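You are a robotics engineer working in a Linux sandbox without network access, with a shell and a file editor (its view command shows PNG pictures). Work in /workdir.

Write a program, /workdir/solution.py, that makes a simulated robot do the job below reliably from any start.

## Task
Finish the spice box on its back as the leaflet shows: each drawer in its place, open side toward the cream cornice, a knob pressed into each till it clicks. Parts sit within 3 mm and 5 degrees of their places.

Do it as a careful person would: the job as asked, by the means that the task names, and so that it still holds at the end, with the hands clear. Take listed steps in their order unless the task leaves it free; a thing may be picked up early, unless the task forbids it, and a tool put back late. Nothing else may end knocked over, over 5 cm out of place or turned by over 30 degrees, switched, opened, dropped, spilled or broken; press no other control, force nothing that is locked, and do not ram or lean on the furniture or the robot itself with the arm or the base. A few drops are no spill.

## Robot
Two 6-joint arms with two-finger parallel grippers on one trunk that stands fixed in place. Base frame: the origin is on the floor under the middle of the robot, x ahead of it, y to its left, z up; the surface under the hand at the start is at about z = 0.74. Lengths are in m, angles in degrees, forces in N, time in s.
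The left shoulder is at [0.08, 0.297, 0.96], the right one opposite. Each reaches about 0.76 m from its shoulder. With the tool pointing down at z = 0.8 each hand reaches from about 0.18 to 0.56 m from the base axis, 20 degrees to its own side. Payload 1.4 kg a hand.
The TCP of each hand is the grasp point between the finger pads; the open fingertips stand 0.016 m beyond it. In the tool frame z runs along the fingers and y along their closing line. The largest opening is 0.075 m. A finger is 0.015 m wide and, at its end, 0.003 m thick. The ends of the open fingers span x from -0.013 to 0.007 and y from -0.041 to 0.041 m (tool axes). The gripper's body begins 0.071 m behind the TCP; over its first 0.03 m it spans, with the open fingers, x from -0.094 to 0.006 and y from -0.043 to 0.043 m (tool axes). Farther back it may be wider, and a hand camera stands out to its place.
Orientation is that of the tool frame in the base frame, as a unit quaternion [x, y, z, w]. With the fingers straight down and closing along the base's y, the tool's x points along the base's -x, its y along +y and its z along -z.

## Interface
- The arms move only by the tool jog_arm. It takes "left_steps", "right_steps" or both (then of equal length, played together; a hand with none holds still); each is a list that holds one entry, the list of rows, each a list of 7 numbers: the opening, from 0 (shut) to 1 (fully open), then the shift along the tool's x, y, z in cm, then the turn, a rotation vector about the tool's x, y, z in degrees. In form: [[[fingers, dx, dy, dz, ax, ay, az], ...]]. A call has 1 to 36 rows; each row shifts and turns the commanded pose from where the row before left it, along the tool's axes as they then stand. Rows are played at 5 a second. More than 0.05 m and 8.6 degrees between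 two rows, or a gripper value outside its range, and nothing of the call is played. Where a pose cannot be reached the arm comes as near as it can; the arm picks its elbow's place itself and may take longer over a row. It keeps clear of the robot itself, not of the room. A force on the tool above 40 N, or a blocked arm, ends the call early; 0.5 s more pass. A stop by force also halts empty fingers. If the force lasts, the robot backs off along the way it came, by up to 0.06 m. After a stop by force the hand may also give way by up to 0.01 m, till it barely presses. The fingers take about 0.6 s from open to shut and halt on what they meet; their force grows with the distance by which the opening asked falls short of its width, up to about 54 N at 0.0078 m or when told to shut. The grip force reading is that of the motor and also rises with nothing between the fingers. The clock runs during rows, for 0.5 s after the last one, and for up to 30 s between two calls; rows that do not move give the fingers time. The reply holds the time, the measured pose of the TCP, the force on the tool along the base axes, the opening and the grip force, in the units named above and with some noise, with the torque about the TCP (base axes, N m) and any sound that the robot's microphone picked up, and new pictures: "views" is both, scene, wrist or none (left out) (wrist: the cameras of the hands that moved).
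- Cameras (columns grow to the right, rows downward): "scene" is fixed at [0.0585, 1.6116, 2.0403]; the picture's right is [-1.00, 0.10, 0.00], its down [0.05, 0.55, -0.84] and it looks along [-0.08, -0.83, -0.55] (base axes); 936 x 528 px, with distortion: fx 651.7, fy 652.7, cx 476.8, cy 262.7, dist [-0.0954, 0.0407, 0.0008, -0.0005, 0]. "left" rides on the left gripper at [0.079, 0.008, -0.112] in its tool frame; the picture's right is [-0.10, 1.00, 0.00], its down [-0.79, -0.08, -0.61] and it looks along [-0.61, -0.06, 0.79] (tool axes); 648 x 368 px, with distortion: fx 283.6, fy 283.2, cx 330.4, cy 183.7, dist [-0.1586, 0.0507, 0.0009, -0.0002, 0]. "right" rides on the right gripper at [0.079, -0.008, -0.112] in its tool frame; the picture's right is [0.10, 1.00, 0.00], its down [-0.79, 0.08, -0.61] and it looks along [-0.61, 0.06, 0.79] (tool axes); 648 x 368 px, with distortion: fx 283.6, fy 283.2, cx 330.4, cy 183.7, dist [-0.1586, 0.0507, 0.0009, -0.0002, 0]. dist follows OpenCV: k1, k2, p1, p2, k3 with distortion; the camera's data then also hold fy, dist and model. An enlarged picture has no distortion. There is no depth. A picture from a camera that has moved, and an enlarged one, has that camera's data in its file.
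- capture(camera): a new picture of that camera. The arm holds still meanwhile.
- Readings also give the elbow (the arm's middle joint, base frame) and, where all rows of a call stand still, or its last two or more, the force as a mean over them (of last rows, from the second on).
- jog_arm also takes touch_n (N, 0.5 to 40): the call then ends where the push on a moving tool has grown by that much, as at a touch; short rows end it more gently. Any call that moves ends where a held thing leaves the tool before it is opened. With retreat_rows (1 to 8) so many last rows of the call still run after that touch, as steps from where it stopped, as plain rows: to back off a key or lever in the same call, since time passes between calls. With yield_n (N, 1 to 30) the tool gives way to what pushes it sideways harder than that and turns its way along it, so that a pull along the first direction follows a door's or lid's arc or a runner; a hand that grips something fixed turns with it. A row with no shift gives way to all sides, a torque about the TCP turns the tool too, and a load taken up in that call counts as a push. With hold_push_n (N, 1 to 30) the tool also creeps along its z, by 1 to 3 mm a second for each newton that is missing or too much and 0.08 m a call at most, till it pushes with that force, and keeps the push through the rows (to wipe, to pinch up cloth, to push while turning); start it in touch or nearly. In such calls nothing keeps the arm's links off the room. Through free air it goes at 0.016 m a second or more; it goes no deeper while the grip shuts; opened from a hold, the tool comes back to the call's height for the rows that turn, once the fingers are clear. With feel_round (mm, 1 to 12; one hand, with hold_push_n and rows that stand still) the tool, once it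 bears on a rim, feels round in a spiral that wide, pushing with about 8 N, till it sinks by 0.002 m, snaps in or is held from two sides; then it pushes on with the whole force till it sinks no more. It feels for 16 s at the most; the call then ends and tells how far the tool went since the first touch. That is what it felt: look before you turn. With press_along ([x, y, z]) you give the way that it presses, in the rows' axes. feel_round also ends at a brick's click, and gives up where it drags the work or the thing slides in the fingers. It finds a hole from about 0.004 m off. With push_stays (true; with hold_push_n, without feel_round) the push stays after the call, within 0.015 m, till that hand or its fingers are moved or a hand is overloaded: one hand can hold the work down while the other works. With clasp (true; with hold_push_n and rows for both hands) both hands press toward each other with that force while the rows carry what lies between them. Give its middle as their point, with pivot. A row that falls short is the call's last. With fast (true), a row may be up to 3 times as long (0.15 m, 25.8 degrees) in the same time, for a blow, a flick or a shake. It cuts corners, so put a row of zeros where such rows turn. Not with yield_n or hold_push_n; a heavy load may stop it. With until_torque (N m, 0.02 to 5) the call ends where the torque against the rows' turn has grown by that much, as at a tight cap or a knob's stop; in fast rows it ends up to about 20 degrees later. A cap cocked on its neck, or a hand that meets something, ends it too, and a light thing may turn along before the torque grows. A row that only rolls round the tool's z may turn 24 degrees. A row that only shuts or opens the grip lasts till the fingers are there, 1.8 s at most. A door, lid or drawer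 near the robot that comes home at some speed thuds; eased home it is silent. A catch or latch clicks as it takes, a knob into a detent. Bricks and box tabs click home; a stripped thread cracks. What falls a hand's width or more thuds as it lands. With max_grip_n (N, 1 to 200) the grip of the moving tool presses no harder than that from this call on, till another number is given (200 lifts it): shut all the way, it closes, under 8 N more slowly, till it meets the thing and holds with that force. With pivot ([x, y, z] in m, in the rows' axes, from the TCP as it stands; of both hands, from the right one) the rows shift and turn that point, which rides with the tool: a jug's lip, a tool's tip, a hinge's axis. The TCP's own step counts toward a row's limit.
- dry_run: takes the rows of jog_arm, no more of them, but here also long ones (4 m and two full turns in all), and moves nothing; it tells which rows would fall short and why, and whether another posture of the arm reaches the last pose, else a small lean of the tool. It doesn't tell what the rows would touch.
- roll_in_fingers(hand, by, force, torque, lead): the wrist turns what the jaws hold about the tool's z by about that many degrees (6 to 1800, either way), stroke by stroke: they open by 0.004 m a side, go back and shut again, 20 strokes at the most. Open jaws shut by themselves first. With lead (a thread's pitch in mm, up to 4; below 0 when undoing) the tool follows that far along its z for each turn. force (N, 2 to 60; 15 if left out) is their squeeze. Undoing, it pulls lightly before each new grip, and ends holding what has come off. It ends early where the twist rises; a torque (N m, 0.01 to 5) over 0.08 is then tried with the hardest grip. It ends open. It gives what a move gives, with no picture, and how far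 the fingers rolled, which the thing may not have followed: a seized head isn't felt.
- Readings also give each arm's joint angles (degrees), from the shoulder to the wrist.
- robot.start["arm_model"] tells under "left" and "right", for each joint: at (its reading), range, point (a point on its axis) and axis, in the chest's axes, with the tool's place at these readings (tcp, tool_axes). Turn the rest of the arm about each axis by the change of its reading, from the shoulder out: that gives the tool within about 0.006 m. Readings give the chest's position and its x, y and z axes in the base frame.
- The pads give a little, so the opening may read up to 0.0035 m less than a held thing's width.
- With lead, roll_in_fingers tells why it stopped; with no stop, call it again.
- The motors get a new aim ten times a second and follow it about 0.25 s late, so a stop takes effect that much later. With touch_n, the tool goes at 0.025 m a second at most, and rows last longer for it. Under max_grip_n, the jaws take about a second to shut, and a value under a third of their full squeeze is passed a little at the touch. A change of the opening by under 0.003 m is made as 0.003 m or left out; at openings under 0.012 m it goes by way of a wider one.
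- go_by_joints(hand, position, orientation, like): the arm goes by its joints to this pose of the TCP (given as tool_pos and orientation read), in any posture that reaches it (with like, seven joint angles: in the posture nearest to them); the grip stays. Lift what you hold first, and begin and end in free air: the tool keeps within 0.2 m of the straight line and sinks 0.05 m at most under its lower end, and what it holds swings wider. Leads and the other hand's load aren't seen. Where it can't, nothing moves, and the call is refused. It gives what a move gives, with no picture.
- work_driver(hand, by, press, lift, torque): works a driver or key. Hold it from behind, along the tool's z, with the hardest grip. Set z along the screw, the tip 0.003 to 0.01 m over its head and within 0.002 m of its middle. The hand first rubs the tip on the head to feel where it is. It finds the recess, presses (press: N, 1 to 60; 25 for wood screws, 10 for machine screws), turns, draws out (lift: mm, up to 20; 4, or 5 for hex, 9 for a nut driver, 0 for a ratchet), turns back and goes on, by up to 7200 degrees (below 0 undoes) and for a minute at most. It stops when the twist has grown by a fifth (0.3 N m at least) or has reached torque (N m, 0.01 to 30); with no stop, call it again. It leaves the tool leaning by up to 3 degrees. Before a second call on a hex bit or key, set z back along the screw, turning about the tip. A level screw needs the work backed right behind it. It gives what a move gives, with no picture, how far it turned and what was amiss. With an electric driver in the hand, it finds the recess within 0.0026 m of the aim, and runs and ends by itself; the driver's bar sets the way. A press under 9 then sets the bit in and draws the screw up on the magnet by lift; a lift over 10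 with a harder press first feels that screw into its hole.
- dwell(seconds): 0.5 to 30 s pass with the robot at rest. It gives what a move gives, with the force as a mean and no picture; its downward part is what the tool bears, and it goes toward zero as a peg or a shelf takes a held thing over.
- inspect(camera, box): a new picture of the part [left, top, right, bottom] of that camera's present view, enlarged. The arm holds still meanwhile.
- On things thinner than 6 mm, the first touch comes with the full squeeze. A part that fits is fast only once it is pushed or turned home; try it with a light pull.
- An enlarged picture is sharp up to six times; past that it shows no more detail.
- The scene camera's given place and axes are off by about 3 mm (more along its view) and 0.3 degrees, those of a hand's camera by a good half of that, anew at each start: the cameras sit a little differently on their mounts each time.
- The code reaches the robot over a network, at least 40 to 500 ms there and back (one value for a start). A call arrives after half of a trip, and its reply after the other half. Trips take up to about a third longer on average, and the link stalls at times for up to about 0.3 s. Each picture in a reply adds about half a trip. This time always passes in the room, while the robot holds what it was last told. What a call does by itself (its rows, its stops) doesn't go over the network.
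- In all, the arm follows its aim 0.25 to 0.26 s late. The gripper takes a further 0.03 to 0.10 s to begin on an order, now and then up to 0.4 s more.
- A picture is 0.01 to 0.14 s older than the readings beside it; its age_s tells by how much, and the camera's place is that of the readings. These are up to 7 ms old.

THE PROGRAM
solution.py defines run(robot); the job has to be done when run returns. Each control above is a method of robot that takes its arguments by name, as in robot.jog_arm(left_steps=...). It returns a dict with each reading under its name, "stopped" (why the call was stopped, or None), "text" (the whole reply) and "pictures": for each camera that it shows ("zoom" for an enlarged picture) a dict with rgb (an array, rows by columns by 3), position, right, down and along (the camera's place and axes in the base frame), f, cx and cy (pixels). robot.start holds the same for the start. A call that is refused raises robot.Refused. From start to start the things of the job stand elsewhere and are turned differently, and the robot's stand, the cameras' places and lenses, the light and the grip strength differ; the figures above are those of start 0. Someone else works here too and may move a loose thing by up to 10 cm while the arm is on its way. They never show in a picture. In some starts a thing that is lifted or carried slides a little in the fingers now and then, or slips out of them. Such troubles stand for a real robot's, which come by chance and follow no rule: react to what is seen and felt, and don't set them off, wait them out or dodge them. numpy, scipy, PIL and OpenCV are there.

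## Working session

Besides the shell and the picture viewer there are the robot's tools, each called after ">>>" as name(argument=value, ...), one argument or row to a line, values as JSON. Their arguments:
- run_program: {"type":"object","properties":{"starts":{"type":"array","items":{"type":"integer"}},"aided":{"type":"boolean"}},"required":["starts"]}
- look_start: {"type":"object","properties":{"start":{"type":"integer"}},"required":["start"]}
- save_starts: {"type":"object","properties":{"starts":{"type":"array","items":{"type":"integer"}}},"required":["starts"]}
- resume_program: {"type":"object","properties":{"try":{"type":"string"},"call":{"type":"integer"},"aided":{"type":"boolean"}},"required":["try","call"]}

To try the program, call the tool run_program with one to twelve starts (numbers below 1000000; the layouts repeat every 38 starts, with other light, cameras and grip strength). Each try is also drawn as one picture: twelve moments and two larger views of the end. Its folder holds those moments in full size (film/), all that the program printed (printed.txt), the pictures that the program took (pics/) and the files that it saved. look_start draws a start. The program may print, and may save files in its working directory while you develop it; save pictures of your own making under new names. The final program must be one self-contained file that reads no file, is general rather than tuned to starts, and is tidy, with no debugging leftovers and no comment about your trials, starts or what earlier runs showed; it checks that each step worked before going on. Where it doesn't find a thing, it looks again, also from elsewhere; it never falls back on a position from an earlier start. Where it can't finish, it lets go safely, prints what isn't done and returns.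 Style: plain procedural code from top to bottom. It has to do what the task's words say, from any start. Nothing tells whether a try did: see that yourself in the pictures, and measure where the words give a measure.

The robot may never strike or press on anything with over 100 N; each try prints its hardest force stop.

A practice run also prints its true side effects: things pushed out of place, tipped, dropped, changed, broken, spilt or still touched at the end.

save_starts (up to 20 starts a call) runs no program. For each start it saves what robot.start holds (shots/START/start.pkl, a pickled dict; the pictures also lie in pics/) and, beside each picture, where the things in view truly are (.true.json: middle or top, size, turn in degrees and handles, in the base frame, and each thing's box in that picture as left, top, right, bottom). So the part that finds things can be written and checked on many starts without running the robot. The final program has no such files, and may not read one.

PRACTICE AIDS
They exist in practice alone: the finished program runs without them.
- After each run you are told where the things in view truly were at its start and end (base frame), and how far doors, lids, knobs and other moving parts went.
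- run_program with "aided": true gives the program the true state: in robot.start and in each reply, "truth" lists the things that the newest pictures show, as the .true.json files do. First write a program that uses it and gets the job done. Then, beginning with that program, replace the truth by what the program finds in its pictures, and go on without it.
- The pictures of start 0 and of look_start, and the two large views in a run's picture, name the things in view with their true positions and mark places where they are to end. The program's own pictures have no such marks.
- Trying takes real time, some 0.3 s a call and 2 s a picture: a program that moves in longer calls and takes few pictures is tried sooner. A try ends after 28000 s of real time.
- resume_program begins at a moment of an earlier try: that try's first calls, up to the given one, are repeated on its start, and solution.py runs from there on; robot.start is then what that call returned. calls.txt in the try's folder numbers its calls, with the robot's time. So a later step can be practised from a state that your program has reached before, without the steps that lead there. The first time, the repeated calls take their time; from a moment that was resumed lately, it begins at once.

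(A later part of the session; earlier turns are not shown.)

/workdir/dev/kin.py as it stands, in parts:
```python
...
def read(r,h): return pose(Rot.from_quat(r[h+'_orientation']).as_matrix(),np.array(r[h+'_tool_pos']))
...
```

```bash
cd /workdir; cat dev/ba0.py; cat dev/err1.py; cat dev/err2.py; cat solution.py
```

```text
import pickle,sys
from vis0 import *
from scipy.optimize import least_squares
np.set_printoptions(precision=2,suppress=True,linewidth=170)
G0=dict(W=116,H=58.5,dep=77,px=27,pn=54,pw=72,sx=24,sn=24,sw=33,cw=124,ch=6,ct=9,mx0=-85,mx1=85,my=140)
def segs(g):
    g={k:v/1000 for k,v in g.items()}; W,H,dep=g['W'],g['H'],g['dep']
    S=rect(-H,H,-W,W,0); S.pop(1)
    for y in (-1.5,-.5,.5,1.5): S+=rect(g['px']-g['sx'],g['px']+g['sx'],y*g['pn']-g['sn'],y*g['pn']+g['sn'],0)
    for y in (-1,0,1): S+=rect(-g['px']-g['sx'],-g['px']+g['sx'],y*g['pw']-g['sw'],y*g['pw']+g['sw'],0)
    S+=[((-H,s*W,0),(-H,s*W,-dep)) for s in (1,-1)]+rect(-H,H,-W,W,-dep)
    S+=[((H+g['ct'],-g['cw'],g['ch']),(H+g['ct'],g['cw'],g['ch']))]
    S+=[((H,-W,0),(H,W,0))]
    blocks=[((-H,-W,-dep),(H,W,0)),((H,-g['cw'],-dep),(H+g['ct'],g['cw'],g['ch']))]
    return S,blocks
S0=segs(G0)[0]; CN=[max(3,int(np.linalg.norm(np.subtract(a,b))/0.006)) for a,b in S0]
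def prep(p):
    im=cv2.GaussianBlur(np.sqrt(p['rgb'].astype(np.float32)/255),(0,0),0.7)
    r=p['rgb'].astype(np.float32); m=((r.max(2)-r.min(2))<0.33*r.max(2))&(r.max(2)<110)
    m[:130]=0
    m=cv2.morphologyEx(m.astype(np.uint8),cv2.MORPH_OPEN,np.ones((3,3)))
    return im,cv2.dilate(m,np.ones((7,7)))
def points(p,T,g,mask):
    S,bl=segs(g); X,Tn,I=along(S,CN)
    uv=project(p,app(T,X)); d=project(p,app(T,X+1e-4*Tn))-uv; d/=np.linalg.norm(d,axis=1)[:,None]
    h,w=mask.shape
    ok=~hidden(X,inv(T)[:3,3],bl)&(uv[:,0]>4)&(uv[:,0]<w-4)&(uv[:,1]>4)&(uv[:,1]<h-4)
    ok&=sample(mask,uv[:,None])[:,0]==0
    return X,uv,np.stack([-d[:,1],d[:,0]],1),ok
def coarse(p,T,g,im,mask):
    L=cv2.GaussianBlur(im[...,0],(0,0),1.2); gx=cv2.Sobel(L,cv2.CV_32F,1,0)/8; gy=cv2.Sobel(L,cv2.CV_32F,0,1)/8
    Gm=np.dstack([gx,gy])*(mask==0)[...,None].astype(np.float32); best=(-1,)
    for roll in (-4,-2,0,2,4):
      for sc in (-0.012,0,0.012):
        T1=twist(np.array([0,0,roll*D,0,0,sc]))@T
        X,uv,n,ok=points(p,T1,g,mask*0); ok[len(X)-130:]=False;ok[1::2]=False; uv=uv[ok];n=n[ok]
        sh=np.mgrid[-36:37:2,-36:37:2].reshape(2,-1).T
        v=sample(Gm,uv[None]+sh[:,None]); s=np.minimum(abs((v*n).sum(2)),0.03).sum(1)
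        k=s.argmax()
        if s[k]>best[0]: best=(s[k],T1,X[ok],uv+sh[k])
    _,T1,X,uv=best
    return twist(least_squares(lambda x:np.r_[(project(p,app(twist(x)@T1,X))-uv).ravel(),x[3:]*300],np.zeros(6)).x)@T1
def track(p,T,g,im,mask,Rs=(5,4,3,2,2)):
    for R in Rs:
        X,uv,n,ok=points(p,T,g,mask); off,sc=search(im,uv,n,R); ok&=sc>0.012
        tgt=uv+off[:,None]*n
        f=lambda x:((project(p,app(twist(x)@T,X[ok]))-tgt[ok])*n[ok]).sum(1)
        s=least_squares(f,np.zeros(6),loss='cauchy',f_scale=R/5); T=twist(s.x)@T
    return T,ok,tgt,n,s.fun
def draw(p,T,g,mask,k=2):
    o=cv2.resize(p['rgb'][:,:,::-1],None,fx=k,fy=k,interpolation=cv2.INTER_CUBIC); X,uv,n,ok=points(p,T,g,mask)
    for u in uv[ok]: cv2.circle(o,tuple(((u+.5)*k-.5).round().astype(int)),1,(255,255,0),-1)
    return o
if __name__=='__main__':
    out=[]
    for s in (1,8,19):
        log=pickle.load(open(f'../runs/005_start{s}/log.pkl','rb'))
        b=[t for t in log[0]['r']['truth'] if t['name']=='spice box'][0]['centre']
        B=pose(np.eye(3),np.array([b[0]-0.014,b[1],0.827]))
        for i,e in enumerate(log):
            p=e['p']; im,mask=prep(p); T=inv(cam_of(p))@B
            T=coarse(p,T,G0,im,mask); T,ok,tgt,n,r=track(p,T,G0,im,mask)
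            out.append(dict(s=s,i=i,B=B,T=T,q=np.mean(abs(r)<0.7),n=ok.sum()))
            if s==1 and i%3==0: print(s,i,e['h'],ok.sum(),np.mean(abs(r)<0.7).round(2),*diff(cam_of(p),B@inv(T)))
            if s==1 and i in(0,33): cv2.imwrite(f'../v/b{i}.png',draw(p,T,G0,mask)[:450])
    pickle.dump(out,open('ba0.pkl','wb'))
from ba0 import *
data=pickle.load(open('err0.pkl','rb'))
def torques(h,q):
    # gravity moment arms of a few point masses
    def U(q):
        a,q2,q3,q4,b,c=q; T=fk(h,q); zE=0.264*np.cos(q2); z4=zE+0.2522*np.cos(q2+q3-13.76*D); z5=z4+0.074*np.cos(q2+q3+q4)
        return 1.2*zE*0.5+1.0*(zE+z4)/2+0.45*(z4+z5)/2+0.35*z5+0.8*(app(T,np.array([-0.03,0,-0.1]))[2]-0.96)
    return np.array([-(U(q+e*1e-5)-U(q))/1e-5*9.81 for e in np.eye(6)])
for (s,h),L in data.items():
    L=[dict(o,B=pose(np.eye(3),o['B'][:3,3]-60*np.array([0.001,0,-0.002])+[0.001,0,-0.002])) for o in L if o['q']>0.8]
    Tr=[read(o['r'],h) for o in L]; Ms=[inv(a)@cam_of(o['p']) for a,o in zip(Tr,L)]
    M=pose(Rot.from_matrix([m[:3,:3] for m in Ms]).mean().as_matrix(),np.mean([m[:3,3] for m in Ms],0))
    Q=np.array([ik(h,cam_of(o['p'])@inv(M))[0] for o in L]); Ct=np.array([o['B']@inv(o['T']) for o in L])
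    tau=np.array([torques(h,q) for q in Q]); dr=np.sign(np.array([o['cmd']-o['prev'] for o in L]))
    print('==',s,h,len(L))
    def fit(name,feats,mount=True,base=False,show=True):
        F=np.array(feats); nf=len(F)
        def res(x):
            dq=(F*x[:nf*6].reshape(nf,1,6)).sum(0)*D; m=x[nf*6:nf*6+6]; b=x[nf*6+6:]
            C=fk(h,Q+dq)@M@twist(np.r_[m[:3]*D,m[3:]/1000]); Bs=pose(np.eye(3),BASE[h]); C=Bs@twist(np.r_[b[:3]*D,b[3:]/1000])@inv(Bs)@C
            E=inv(Ct)@C
            return np.r_[np.c_[Rot.from_matrix(E[:,:3,:3]).as_rotvec()/D/0.1,(E[:,:3,3]+E[:,:3,:3]@[0,0,.2]-[0,0,.2])*1000/0.4].ravel(),x[:nf*6]/3,m[:3]/0.2,m[3:]/2,b[:3]/(1 if base else .001),b[3:]/(3 if base else .001)]
        S=least_squares(res,np.zeros(nf*6+12),loss='soft_l1',f_scale=2); r=S.fun[:len(L)*6].reshape(-1,6)*[.1,.1,.1,.4,.4,.4]
        print(' ',name,'rms',np.sqrt((r**2).mean(0)), *( [S.x[i*6:i*6+6] for i in range(nf+2)] if show else []))
    one=np.ones_like(Q)
    fit('off',[one]); fit('off+tau',[one,tau]); fit('off+tau+dir',[one,tau,dr],show=False); fit('off+tau+dir+sg',[one,tau,dr,np.tanh(tau/0.05)]); fit('+base',[one,tau,dr,np.tanh(tau/0.05)],base=True,show=False)
from ba0 import *
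data=pickle.load(open('err0.pkl','rb'))
def torques(h,q):
    # gravity moment arms of a few point masses
    def U(q):
        a,q2,q3,q4,b,c=q; T=fk(h,q); zE=0.264*np.cos(q2); z4=zE+0.2522*np.cos(q2+q3-13.76*D); z5=z4+0.074*np.cos(q2+q3+q4)
        return 1.2*zE*0.5+1.0*(zE+z4)/2+0.45*(z4+z5)/2+0.35*z5+0.8*(app(T,np.array([-0.03,0,-0.1]))[2]-0.96)
    return np.array([-(U(q+e*1e-5)-U(q))/1e-5*9.81 for e in np.eye(6)])
for (s,h),L in data.items():
    L=[dict(o,B=pose(np.eye(3),o['B'][:3,3]-60*np.array([0.001,0,-0.002])+[0.001,0,-0.002])) for o in L if o['q']>0.8]
    Tr=[read(o['r'],h) for o in L]; Ms=[inv(a)@cam_of(o['p']) for a,o in zip(Tr,L)]
    M=pose(Rot.from_matrix([m[:3,:3] for m in Ms]).mean().as_matrix(),np.mean([m[:3,3] for m in Ms],0))
    Q=np.array([ik(h,cam_of(o['p'])@inv(M))[0] for o in L]); Ct=np.array([o['B']@inv(o['T']) for o in L])
    tau=np.array([torques(h,q) for q in Q]); dr=np.sign(np.array([o['cmd']-o['prev'] for o in L]))
    print('==',s,h,len(L))
    def fit(name,feats,mount=True,base=False,show=True):
        F=np.array(feats); nf=len(F)
        def res(x):
            dq=(F*x[:nf*6].reshape(nf,1,6)).sum(0)*D; m=x[nf*6:nf*6+6]; b=x[nf*6+6:]
            C=fk(h,Q+dq)@M@twist(np.r_[m[:3]*D,m[3:]/1000]); Bs=pose(np.eye(3),BASE[h]); C=Bs@twist(np.r_[b[:3]*D,b[3:]/1000])@inv(Bs)@C
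            E=inv(Ct)@C
            return np.r_[np.c_[Rot.from_matrix(E[:,:3,:3]).as_rotvec()/D/0.1,(E[:,:3,3]+E[:,:3,:3]@[0,0,.2]-[0,0,.2])*1000/0.4].ravel(),x[:nf*6]/np.repeat([3,0.5,0.2,0.2][:nf],6),m[:3]/0.2,m[3:]/2,b[:3]/(1 if base==1 else .001),b[3:]/(15 if base else .001)]
        S=least_squares(res,np.zeros(nf*6+12),loss='soft_l1',f_scale=2); r=S.fun[:len(L)*6].reshape(-1,6)*[.1,.1,.1,.4,.4,.4]
        print(' ',name,'rms',np.sqrt((r**2).mean(0)), *( [S.x[i*6:i*6+6] for i in range(nf+2)] if show else []))
    one=np.ones_like(Q)
    fit('off',[one],base=1,show=False); fit('off+tau',[one,tau],base=1,show=False); fit('t-only',[one,tau,dr],base=2,show=False);fit('off+tau+dir',[one,tau,dr],base=1); fit('+sg',[one,tau,dr,np.tanh(tau/0.05)],base=1,show=False)
import sys; sys.path.insert(0,'/workdir/dev')
from vis0 import *
import pickle
np.set_printoptions(precision=2,suppress=True,linewidth=160)
def run(robot):
    F=open('out.txt','w'); P=lambda *a:print(*a,file=F,flush=True)
    cmd={h:ik(h,read(robot.start,h))[0] for h in BASE}; h='right'
    def go(q,g=1,still=1,**k):
        rows=rows_joint(h,cmd[h],q,g)[0]+[[g,0,0,0,0,0,0]]*still
        r=robot.jog_arm(**{h+'_steps':[rows]},**k); cmd[h]=q
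        if r['stopped'] or 'reach' in r['text']: P(r['stopped'],r['text'].split('right_elbow')[1][25:-100])
        go.r=r; return r
    def Q(): return ik(h,read(go.r,h))[0]
    def gbj(T):
        go.r=robot.go_by_joints(hand=h,position=T[:3,3].tolist(),orientation=Rot.from_matrix(T[:3,:3]).as_quat().tolist()); cmd[h]=ik(h,T)[0]
    def rep(tag): P(tag,go.r['time'],'lag',(cmd[h]-Q())/D,'pos',np.array(go.r[h+'_tool_pos'])*1000,go.r[h+'_ft_force'],go.r[h+'_moment'])
    gbj(tool([0.45,-0.3,0.95],10,20)); rep('gbj'); P(go.r['text'].split('right_elbow')[1]); go(cmd[h]); rep('zero')
    gbj(tool([0.45,-0.3,0.945],10,20)); rep('gbj'); go(cmd[h]); rep('zero')
    for j in range(6):
        q0=cmd[h].copy(); line=[]
        for s in [1]*8+[-1]*12:
            a=Q()[j]; q=cmd[h].copy(); q[j]+=s*D*(0.25 if j==0 else 0.5); go(q,still=0); line.append((round((cmd[h]-Q())[j]/D,2)))
        P(j,[float(x) for x in line]); go(q0)
    gbj(tool([0.35,-0.55,0.85],-30,10)); go(ik(h,tool([0.35,-0.55,0.78],-30,10))[0],g=0); rep('pre')
    go(ik(h,tool([0.35,-0.55,0.72],-30,10))[0],g=0,still=0,touch_n=4); rep('touch'); cmd[h]=Q(); go(cmd[h],0); rep('zero'); go(cmd[h],0); rep('zero')
    go(ik(h,tool([0.35,-0.55,0.80],-30,10))[0],g=0); rep('up'); go(ik(h,tool([0.35,-0.55,0.78],-30,10))[0],g=0); rep('pre')
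    r=robot.jog_arm(right_steps=[[[0,0,0,0,0,0,0]]*15],hold_push_n=10); go.r=r; rep('hold'); P(r['text'].split('right_elbow')[1]); cmd[h]=Q(); go(cmd[h],0); rep('zero')
    go(ik(h,tool([0.35,-0.55,0.80],-30,10))[0],g=0); rep('up'); go(ik(h,tool([0.35,-0.55,0.78],-30,10))[0],g=0); rep('pre')
    gbj(tool([0.35,-0.55,0.80],-30,10));go(ik(h,tool([0.35,-0.55,0.78],-30,10))[0],g=0); rep('pre synced')
    for z in (0.75,0.74,0.73,0.72,0.70): go(ik(h,tool([0.35,-0.55,z],-30,10))[0],g=0); rep(z)
    gbj(tool([0.35,-0.55,0.85],-30,10))
    r=robot.dry_run(right_steps=[[[1,10,0,0,0,0,0],[1,10,0,0,0,0,0],[1,10,0,0,0,0,0]]]); P({k:v for k,v in r.items() if k!='pictures'})
```

View /workdir/start0/pics/000_scene.png

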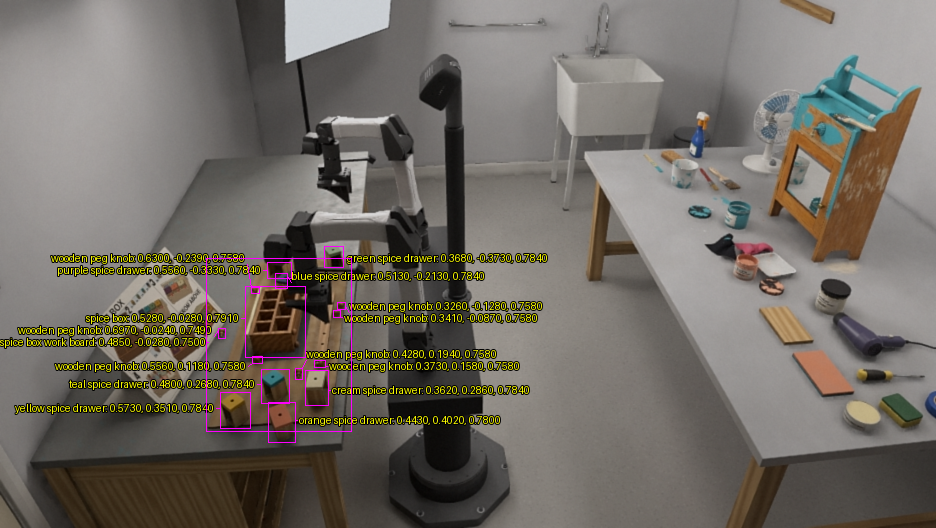

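```bash
cd /workdir; ls runs/005_start1/pics | head -8; ls runs/006_start2/pics | head -50; python3 grid.py v/a.png 2 start0/pics/000_left.png start0/pics/000_right.png $(ls runs/005_start1/pics/*.png | sed -n '5p;20p;35p;50p'); cat grid.py; python3 - <<'E'
import json
for s in range(26):
    import pickle
    d=pickle.load(open(f'shots/{s}/start.pkl','rb'))
    if s==0: print(d.keys())
print(open('shots/0/pics/000_scene.true.json').read()[:1500])
E
```

```text
000_left.json
000_left.png
000_right.json
000_right.png
000_scene.json
000_scene.png
002_right.json
002_right.png
000_left.json
000_left.png
000_right.json
000_right.png
000_scene.json
000_scene.png
005_zoom.json
005_zoom.png
009_zoom.json
009_zoom.png
012_zoom.json
012_zoom.png
016_zoom.json
016_zoom.png
019_zoom.json
019_zoom.png
021_zoom.json
021_zoom.png
024_zoom.json
024_zoom.png
import sys,cv2,numpy as np
out=sys.argv[1]; cols=int(sys.argv[2]); ims=[cv2.imread(f) for f in sys.argv[3:]]
h=max(i.shape[0] for i in ims); w=max(i.shape[1] for i in ims)
rows=(len(ims)+cols-1)//cols
G=np.zeros((rows*h,cols*w,3),np.uint8)
for k,(i,f) in enumerate(zip(ims,sys.argv[3:])):
    G[k//cols*h:k//cols*h+i.shape[0],k%cols*w:k%cols*w+i.shape[1]]=i
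    cv2.putText(G,f.split('/')[-1][:-4],(k%cols*w+4,k//cols*h+14),0,0.45,(0,255,255),1)
cv2.imwrite(out,G)
dict_keys(['stopped', 'text', 'time', 'left_tool_pos', 'left_orientation', 'left_ft_force', 'left_moment', 'left_gripper_width', 'left_gripper_force', 'left_joint angles', 'left_elbow', 'right_tool_pos', 'right_orientation', 'right_ft_force', 'right_moment', 'right_gripper_width', 'right_gripper_force', 'right_joint angles', 'right_elbow', 'chest position', 'chest axes', 'pictures', 'arm_model'])
{"time_s": 0.0, "things": [{"name": "blue spice drawer", "centre": [0.513, -0.213, 0.784], "size": [0.046, 0.046, 0.07], "yaw": 69.0, "tilt": 0, "foot_top_z": [0.749, 0.819], "box": [275, 273, 287, 288]}, {"name": "teal spice drawer", "centre": [0.48, 0.268, 0.784], "size": [0.046, 0.046, 0.07], "yaw": -45.0, "tilt": 0, "foot_top_z": [0.749, 0.819], "box": [261, 369, 289, 403]}, {"name": "green spice drawer", "centre": [0.368, -0.373, 0.784], "size": [0.046, 0.046, 0.07], "yaw": 26.0, "tilt": 0, "foot_top_z": [0.749, 0.819], "box": [324, 246, 343, 267]}, {"name": "yellow spice drawer", "centre": [0.573, 0.351, 0.784], "size": [0.046, 0.046, 0.07], "yaw": -43.0, "tilt": 0, "foot_top_z": [0.749, 0.819], "box": [220, 392, 250, 428]}, {"name": "purple spice drawer", "centre": [0.556, -0.333, 0.784], "size": [0.064, 0.046, 0.07], "yaw": -22.0, "tilt": 0, "foot_top_z": [0.749, 0.819], "box": [267, 262, 291, 278]}, {"name": "orange spice drawer", "centre": [0.443, 0.402, 0.78], "size": [0.064, 0.046, 0.07], "yaw": -66.0, "tilt": 11, "foot_top_z": [0.74, 0.821], "box": [268, 402, 295, 442]}, {"name": "cream spice drawer", "centre": [0.362, 0.286, 0.784], "size": [0.064, 0.046, 0.07], "yaw": 87.0, "tilt": 0, "foot_top_z": [0.749, 0.819], "box": [305, 370, 328, 405]}, {"name": "wooden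 peg knob", "centre": [0.428, 0.194, 0.758], "size": [0.021, 0.021, 0.031], "yaw": 61.0, "tilt": 76, "foot_top_z": [0.742, 0.773], "box": [295, 368, 302, 379]}, {"name": "wooden peg knob", "centre": [0.341
```

View /workdir/v/a.png

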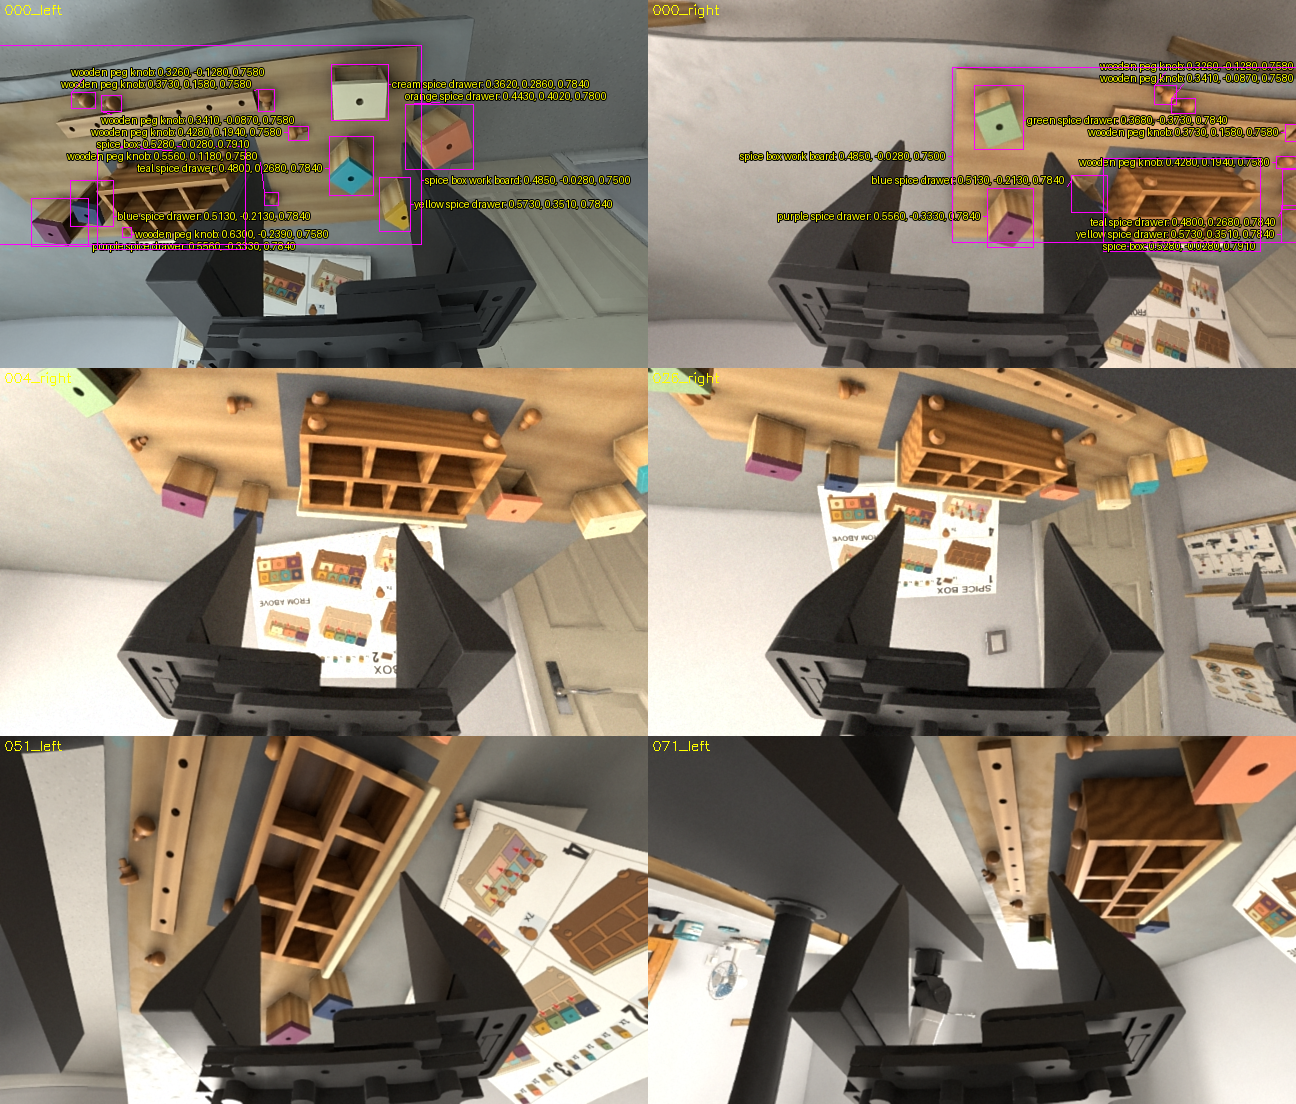

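```bash
cd /workdir; python3 - <<'E'
import json,glob,numpy as np,pickle
names=set()
import cv2
im=np.full((700,1300,3),255,np.uint8)
P=lambda x,y:(int(650-y*1000),int(380-x*1000))
for s in range(26):
    th={}
    for f in glob.glob(f'shots/{s}/pics/*.true.json'):
        for t in json.load(open(f))['things']: th[(t['name'],tuple(t['centre']))]=t; names.add(t['name'])
    b=[t for t in th.values() if t['name']=='spice box'][0]['centre']; b=np.array(b)-[0.013,0,0]
    line=f"{s} box {b[0]:.3f} {b[1]:.3f} nk {sum('knob' in t['name'] for t in th.values())} nd {sum('drawer' in t['name'] for t in th.values())}"
    for t in th.values():
        c=np.array(t['centre'])-b
        if 'knob' in t['name']:
            cv2.circle(im,P(*c[:2]),5,(0,100,200),-1)
            if c[0]>0.08 or abs(t['tilt']-76)>3: line+=f" K({c[0]*1000:.0f},{c[1]*1000:.0f},y{t['yaw']:.0f},t{t['tilt']})"
        elif 'drawer' in t['name']:
            cv2.circle(im,P(*c[:2]),8,(200,0,0) if t['tilt']<45 else (0,0,255),2)
            if t['tilt']>3: line+=f" {t['name'][:3]}({c[0]*1000:.0f},{c[1]*1000:.0f},y{t['yaw']:.0f},t{t['tilt']})"
    print(line)
print(names)
cv2.rectangle(im,P(.135,.4),P(-.195,-.4),(0,0,0));cv2.rectangle(im,P(.101,.124),P(-.073,-.124),(0,0,0));cv2.rectangle(im,P(-.13,.17),P(-.16,-.17),(0,0,0))
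cv2.imwrite('v/a.png',im[100:680,80:1220])
d=pickle.load(open('shots/0/start.pkl','rb')); print({k:v for k,v in d['pictures']['left'].items() if k!='rgb'}); print(d['left_tool_pos'],d['left_orientation'],d['left_joint angles'],d['left_gripper_width'])
E
cd dev; sed -e 's/dr=np.sign(np.array(\[o\[.cmd.\]-o\[.prev.\] for o in L\]))/dr=np.sign(np.array([o["cmd"]-o["prev"] for o in L])); lag=(np.array([o["cmd"] for o in L])-Q)\/D/' -e '$d' err2.py > err3.py; echo "    fit('dir',[one,tau,dr],base=1,show=False);fit('lag',[one,tau,lag],base=1);fit('sgnlag',[one,tau,np.tanh(lag*4)],base=1,show=False)" >> err3.py; python3 err3.py
```

```text
0 box 0.515 -0.028 nk 7 nd 7 ora(-72,430,y-66,t11) K(182,4,y-167,t76) K(115,-211,y-8,t76)
1 box 0.415 -0.028 nk 7 nd 7 K(165,109,y-117,t76)
2 box 0.465 -0.028 nk 7 nd 7 cre(-11,433,y125,t8) K(43,416,y56,t180)
3 box 0.465 -0.078 nk 7 nd 7
4 box 0.365 -0.178 nk 6 nd 7
5 box 0.415 -0.178 nk 7 nd 7 yel(53,447,y15,t90)
6 box 0.365 -0.178 nk 7 nd 7 ora(146,260,y-128,t13)
7 box 0.465 -0.178 nk 7 nd 7 K(1,408,y106,t48) K(-174,78,y155,t96)
8 box 0.415 0.022 nk 7 nd 7 cre(-122,417,y111,t11) K(102,242,y103,t76) K(94,-215,y-84,t76) K(87,-279,y-137,t76)
9 box 0.415 -0.078 nk 7 nd 7 K(128,234,y-1,t76) K(127,-30,y-81,t76)
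10 box 0.465 -0.028 nk 7 nd 7
11 box 0.415 -0.028 nk 7 nd 7 cre(62,417,y-94,t13) K(127,104,y106,t76) K(82,-308,y17,t76)
12 box 0.515 -0.028 nk 7 nd 7
13 box 0.465 -0.028 nk 6 nd 7 gre(-68,-411,y-49,t17) cre(54,455,y166,t90) K(129,187,y-31,t76)
14 box 0.515 0.022 nk 7 nd 7 cre(-8,455,y157,t90)
15 box 0.465 0.022 nk 7 nd 7 cre(-118,419,y75,t11) K(86,-286,y-131,t76)
16 box 0.465 -0.028 nk 7 nd 7 tea(-76,423,y-40,t11) pur(-105,-446,y-29,t90)
17 box 0.465 -0.178 nk 7 nd 7 ora(7,411,y-110,t14) K(83,-172,y-150,t76)
18 box 0.415 -0.028 nk 7 nd 7 yel(13,451,y-17,t90) K(181,-29,y-131,t76)
19 box 0.365 -0.028 nk 6 nd 7 K(121,348,y69,t76) K(86,159,y127,t76)
20 box 0.415 -0.078 nk 7 nd 7 cre(56,458,y-20,t90)
21 box 0.415 -0.078 nk 7 nd 7 yel(105,441,y149,t90)
22 box 0.415 0.022 nk 7 nd 7 ora(-9,432,y46,t8)
23 box 0.515 0.022 nk 7 nd 7 K(96,-175,y74,t76)
24 box 0.365 -0.028 nk 7 nd 7
25 box 0.515 0.022 nk 7 nd 7 K(160,114,y5,t76)
{'purple spice drawer', 'green spice drawer', 'spice box work board', 'orange spice drawer', 'teal spice drawer', 'spice box leaflet', 'blue spice drawer', 'spice box', 'cream spice drawer', 'wooden peg knob', 'yellow spice drawer'}
{'position': array([0.2235, 0.2632, 1.1406]), 'right': array([0.1053, 0.9943, 0.0102]), 'down': array([ 0.7784, -0.0888,  0.6214]), 'along': array([ 0.6188, -0.0575, -0.7834]), 'f': 283.6, 'cx': 330.4, 'cy': 183.7, 'fy': 283.2, 'dist': array([-0.1586,  0.0507,  0.0009, -0.0002,  0.    ]), 'model': 'radial', 'age_s': 0.034}
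[0.3044, 0.2564, 1.0291] [0.004, 1.0, 0.004, 0.007] [9.0, 4.6, 0.0, 88.4, 86.3, 90.6, 8.6] 0.0749
== 1 right 23
  dir rms [0.09 0.11 0.07 0.55 0.46 0.47]
  lag rms [0.12 0.14 0.12 0.73 0.62 0.54] [ 0.23  0.1  -1.9  -2.9  -0.79  0.15] [0.   0.09 0.34 0.35 0.49 0.43] [ 0.   -0.02 -0.04 -0.04 -0.04 -0.01] [ 0.08  0.11  0.05  1.12 -3.02  2.52] [  0.04  -1.1    0.03 -12.73   0.67   1.31]
  sgnlag rms [0.13 0.14 0.13 0.74 0.68 0.54]
== 1 left 23
  dir rms [0.11 0.14 0.15 0.6  0.6  0.5 ]
  lag rms [0.11 0.11 0.13 0.48 0.37 0.36] [ 0.11  0.01  0.62  5.65 -0.63 -2.07] [ 0.    0.06 -0.02  0.31  0.71 -0.13] [-0.4  -0.09 -0.04 -0.08 -0.1  -0.11] [0.08 0.14 0.06 1.51 2.2  1.16] [-0.09 -0.9   0.01 23.46  2.14 -4.85]
  sgnlag rms [0.11 0.11 0.14 0.5  0.43 0.39]
== 8 right 15
  dir rms [0.09 0.1  0.05 0.3  0.2  0.25]
  lag rms [0.08 0.08 0.06 0.41 0.19 0.22] [ 0.02  0.08 -0.15  1.35  0.83  3.13] [ 0.    0.06 -0.04  0.58  0.68  0.17] [-0.39 -0.04 -0.02 -0.03 -0.12 -0.07] [-0.09  0.1   0.13 -1.36  0.35 -0.21] [ 0.   -0.95  0.    4.51 -3.13 -4.88]
  sgnlag rms [0.07 0.07 0.05 0.48 0.21 0.22]
== 8 left 29
  dir rms [0.07 0.09 0.07 0.28 0.29 0.4 ]
  lag rms [0.08 0.08 0.06 0.33 0.3  0.42] [-0.21  0.28  0.36 -1.52  0.66  2.67] [-0.    0.05 -0.04  0.41  0.38 -0.01] [-0.3  -0.05 -0.03 -0.04 -0.12 -0.1 ] [ 0.04  0.16  0.16 -0.55  1.43  4.89] [ 0.18 -1.15 -0.02 -6.91 -2.32 -0.83]
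  sgnlag rms [0.08 0.1  0.07 0.33 0.32 0.39]
== 19 right 24
  dir rms [0.09 0.1  0.14 0.27 0.55 0.4 ]
  lag rms [0.12 0.18 0.08 0.48 0.53 0.62] [ 0.01 -0.3   0.21 -2.96  0.56  0.88] [-0.    0.06 -0.03  0.42  0.65  0.31] [-0.07 -0.05 -0.05 -0.07 -0.07 -0.02] [-0.03  0.01 -0.01  0.76  0.61 -0.69] [ -0.15  -0.6    0.   -12.93  -1.53   0.33]
  sgnlag rms [0.12 0.13 0.11 0.41 0.5  0.6 ]
== 19 left 29
  dir rms [0.13 0.09 0.06 0.34 0.55 0.52]
  lag rms [0.12 0.1  0.07 0.52 0.52 0.46] [ 0.22 -0.32  0.12 -1.08 -0.    2.85] [-0.    0.05  0.01  0.28  0.61  0.09] [-0.36 -0.05 -0.02 -0.06 -0.13 -0.12] [-0.08  0.06  0.05  0.55 -0.51 -3.07] [-0.02 -0.8   0.02 -3.92 -2.   -2.46]
  sgnlag rms [0.13 0.09 0.07 0.42 0.58 0.42]
```

View /workdir/v/a.png

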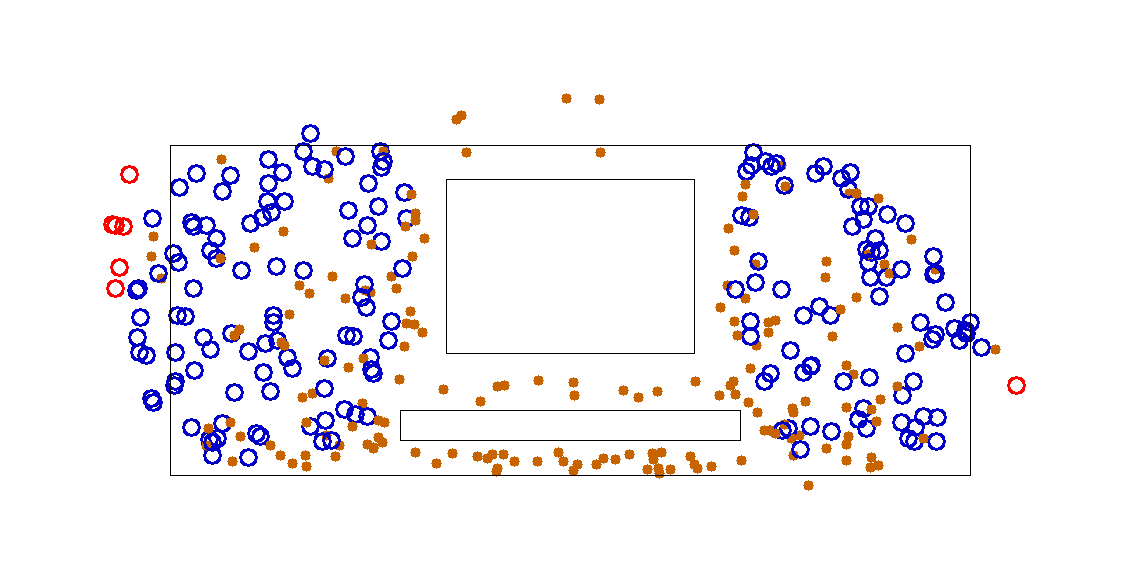

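```bash
cd /workdir; cut -c1-260 runs/007_start2/out.txt | head -32; sed -n 1,60p dev/ba3.py | cut -c1-220; python3 - <<'E'
import json,glob,numpy as np
for s in range(26):
    th={}
    for f in glob.glob(f'/workdir/shots/{s}/pics/*.true.json'):
        for t in json.load(open(f))['things']: th[t['name']]=t
    b=np.array(th['spice box']['centre'])-[0.013,0,0]
    if 'spice box leaflet' in th: l=th['spice box leaflet']; print(s,((np.array(l['centre'])-b)*1000).round()[:2],l['yaw'],end='; ')
print(l)
E
```

```text
gbj 1.2 lag [-0.29  0.9  -1.11 -2.44  0.67  2.2 ] pos [ 435.1 -301.6  948.7] [-3.8, -0.6, -1.6] [-0.05, 0.11, 0.04]
: [0.1541, -0.3001, 1.2131]
chest position: [0.0001, 0.0001, 0.9598]
chest axes: [[1.0, 0.0001, 0.0], [-0.0001, 1.0, 0.0], [0.0, 0.0, 1.0]]
zero 2.1 lag [-0.4   0.91 -1.07 -1.42  0.8   0.82] pos [ 439.4 -300.2  949.5] [-5.0, 0.6, -2.3] [-0.04, 0.06, 0.03]
gbj 2.9 lag [-0.35  0.95 -0.05 -1.66  0.84  0.75] pos [ 443.1 -300.6  949.7] [-1.9, -0.2, -0.2] [-0.03, 0.07, 0.06]
zero 3.9 lag [-0.34  0.96 -0.06 -1.53  0.82  0.76] pos [ 443.6 -300.6  949.8] [-2.5, 0.2, 0.5] [-0.06, 0.07, 0.03]
0 [-0.06, -0.01, 0.16, 0.36, 0.59, 0.35, 0.33, 0.27, 0.04, -0.06, -0.16, -0.38, -0.58, -0.43, -0.65, -0.45, -0.57, -0.43, -0.63, -0.53]
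1 [1.29, 1.19, 1.34, 1.03, 1.3, 1.69, 1.62, 1.55, 1.04, 0.54, 0.0, -0.38, -0.87, -1.31, -1.87, -2.01, -2.09, -1.96, -1.94, -1.89]
2 [0.38, 0.85, 0.69, 0.96, 1.52, 0.75, 1.0, 1.02, 0.5, 0.02, -0.44, -1.01, -0.7, -1.11, -1.56, -0.94, -1.06, -1.54, -0.83, -1.06]
3 [-0.15, 0.38, 0.88, 1.38, 1.52, 1.23, 1.36, 1.42, 0.95, 0.44, -0.06, -0.54, -1.04, -1.17, -1.29, -1.48, -1.75, -1.32, -1.52, -1.78]
4 [1.08, 1.34, 1.01, 1.28, 1.08, 1.39, 1.29, 1.06, 0.32, -0.06, -0.54, -1.06, -1.07, -1.22, -1.12, -1.16, -1.21, -1.33, -1.25, -1.29]
5 [0.88, 0.91, 0.99, 0.95, 0.93, 0.94, 1.07, 0.99, 0.3, -0.05, -0.53, -1.03, -1.04, -1.05, -1.13, -1.14, -1.07, -1.19, -1.24, -1.28]
pre 107.3 lag [ 0.3   1.26  0.66 -1.29 -0.24 -0.37] pos [ 351.4 -552.6  790.4] [-0.3, -0.4, 2.1] [0.07, 0.07, 0.02]
stopped in row 2 (right hand): the force on the tool changed by as much as was asked; the commanded pose now lies on the row's line, as far along as the tool got ]
right joints allow a turn about the tool's z of: [130.0, -110.0]
chest position: [0.0, 0.0002, 0.9598]
chest axes: [[1.0, 0.0, 0.0001], [0.0, 1.0, -0.0001], [-0.0001, 0.0001, 1.0]]
stopped in row 2 (right hand): the force on the tool changed 
touch 109.9 lag [ 0.25  5.06  1.59 -5.88 -0.18 -0.28] pos [ 353.9 -554.6  757.5] [0.8, 1.2, 4.1] [-0.09, -0.03, -0.03]
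zero 110.9 lag [-0.01  0.02 -0.02 -0.01  0.   -0.01] pos [ 353.9 -554.5  757.6] [-0.8, -0.3, 2.4] [-0.05, -0.04, -0.02]
zero 111.9 lag [-0.01  0.02 -0.02 -0.01  0.   -0.01] pos [ 353.9 -554.5  757.6] [-0.7, 0.1, 1.3] [-0.05, -0.04, 0.01]
up 113.1 lag [ 0.09 -1.42 -0.99  1.39 -0.21 -0.27] pos [ 346.5 -546.7  787.4] [-0.5, -0.7, -2.5] [-0.04, -0.03, -0.06]
pre 114.0 lag [ 0.13  0.96  0.19 -1.24 -0.14 -0.27] pos [ 349.  -549.5  786.8] [0.6, -0.4, -0.1] [0.07, 0.07, -0.06]
hold 117.6 lag [ 0.21 -3.83  0.33  3.52 -0.2  -0.19] pos [ 352.9 -553.4  756.6] [-5.5, 4.2, 12.4] [0.0, -0.08, -0.02]
: [0.2061, -0.4251, 1.1599]
right joints allow a turn about the tool's z of: [130.0, -110.0]
chest position: [-0.0001, 0.0003, 0.9598]
chest axes: [[1.0, 0.0, 0.0002], [0.0, 1.0, -0.0002], [-0.0002, 0.0002, 1.0]]
zero 118.6 lag [0. 0. 0. 0. 0. 0.] pos [ 352.9 -553.4  756.6] [-5.7, 4.8, 11.7] [0.04, -0.03, 0.02]
up 119.8 lag [-0.02 -5.06 -1.18  5.17 -0.05 -0.26] pos [ 349.  -548.5  763.5] [0.2, -1.5, -2.1] [-0.01, -0.09, 0.0]
pre 120.8 lag [-0.   -2.83  0.28  2.2  -0.14 -0.26] pos [ 351.9 -550.8  762.9] [-1.2, -0.6, 1.2] [0.05, 0.03, 0.0]
exec(open('ba2.py').read().split("keys=[")[0])
g,out=pickle.load(open('ba2.pkl','rb'))
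g.update(W=116,H=61,dep=75,px=27.5,pn=55,pw=73.33,sx=23.4,sn=23.3,sw=32.5,ch=8,ct=9.1,mx0=-90,mx1=100,my=150,mz=75.6,bx0=-195,bx1=135,by=400,rx=-145,rw=15,ry=170,rz=64,rp=50,hr=3.8)
data={}
for o in out:
    e=logs[o['s']][o['i']]; p=e['p']; im,mask=prep(p); T=o['T'].copy(); T[:3,3]*=1.0194
    T,ok,tgt,n,r=track(p,T,g,im,mask,Rs=(3,2,2)); o['T']=T; o['q']=np.mean(abs(r)<0.5); o['B'][:3,3]+=[0.001,0,-0.002]
    p.pop('rgb'); data.setdefault((o['s'],e['h']),[]).append(dict(o,**{k:e[k] for k in('p','r','cmd','prev')}))
pickle.dump(data,open('err0.pkl','wb'))
4 [286.  45.] -85.0; 19 [325.  23.] -103.0; {'name': 'spice box leaflet', 'centre': [0.69, -0.005, 0.873], 'size': [0.42, 0.193, 0.265], 'yaw': -103.0, 'tilt': 0, 'foot_top_z': [0.74, 1.005], 'box': [157, 209, 415, 382]}
```

```bash
cd /workdir; cat dev/ba2.py | cut -c1-240 | head -30; python3 grid.py v/a.png 2 runs/006_start2/pics/0{05,09,12,16,19,21}_zoom.png
```

```text
from ba0 import *
import ba0
g,out=pickle.load(open('ba1.pkl','rb')); logs={s:pickle.load(open(f'../runs/005_start{s}/log.pkl','rb')) for s in (1,8,19)}
g.update(mx0=-87,mx1=101,my=148,mz=78,bx0=-193,bx1=135,by=397,rx=-143,rw=15,ry=170,rz=66,rp=50,hr=4,dep=77)
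old=ba0.segs
def segs(g):
    S,bl=old(g); g={k:v/1000 for k,v in g.items()}
    S+=rect(g['mx0'],g['mx1'],-g['my'],g['my'],-g['mz'])+rect(g['bx0'],g['bx1'],-g['by'],g['by'],-g['mz'])+rect(g['rx']-g['rw'],g['rx']+g['rw'],-g['ry'],g['ry'],-g['rz'])
    for k in range(-3,4):
        for a in np.arange(8)*np.pi/4:
            c=np.array([g['rx']+g['hr']*np.cos(a),k*g['rp']+g['hr']*np.sin(a),-g['rz']]); t=np.array([-np.sin(a),np.cos(a),0])*1e-4
            S.append((c-t,c+t))
    return S,bl
ba0.segs=segs; n0=len(CN); CN+=[20]*12+[1]*56
keys=['W','H','dep','px','pn','pw','sx','sn','sw','ch','ct','mx0','mx1','my','mz','bx0','bx1','by','rx','rw','ry','rz','rp','hr']
pre={}
for it in range(6):
    Hh=np.zeros((len(keys),)*2); bb=np.zeros(len(keys)); qs=[]
    Xk=[along(segs({**g,k:g[k]+0.1})[0],CN)[0] for k in keys]; X0=along(segs(g)[0],CN)[0]
    for o in out:
        p=logs[o['s']][o['i']]['p']; im,mask=prep(p)
        T,ok,tgt,n,r=track(p,o['T'],g,im,mask,Rs=(4,2.5) if it<3 else (2,)); o['T']=T; o['q']=np.mean(abs(r)<0.5); qs.append(o['q'])
        f=lambda T,X:((project(p,app(T,X[ok]))-tgt[ok])*n[ok]).sum(1)
        r=f(T,X0); w=np.sqrt(1/(1+(r/0.5)**2))
        Jp=np.array([(f(twist(e*1e-5)@T,X0)-r)/1e-5 for e in np.eye(6)]).T*w[:,None]; Jg=np.array([(f(T,X)-r)/0.1 for X in Xk]).T*w[:,None]
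        Jg-=Jp@np.linalg.lstsq(Jp,Jg,rcond=None)[0]; Hh+=Jg.T@Jg; bb+=Jg.T@(r*w)
    Hh[4,4]+=1e9
    d=-np.linalg.solve(Hh,bb)*1.5
    for k,x in zip(keys,d): g[k]=round(g[k]+x,3)
    if it>3: print(np.percentile(qs,[2,10,50]),{k:round(float(g[k]),2) for k in keys},flush=True)
```

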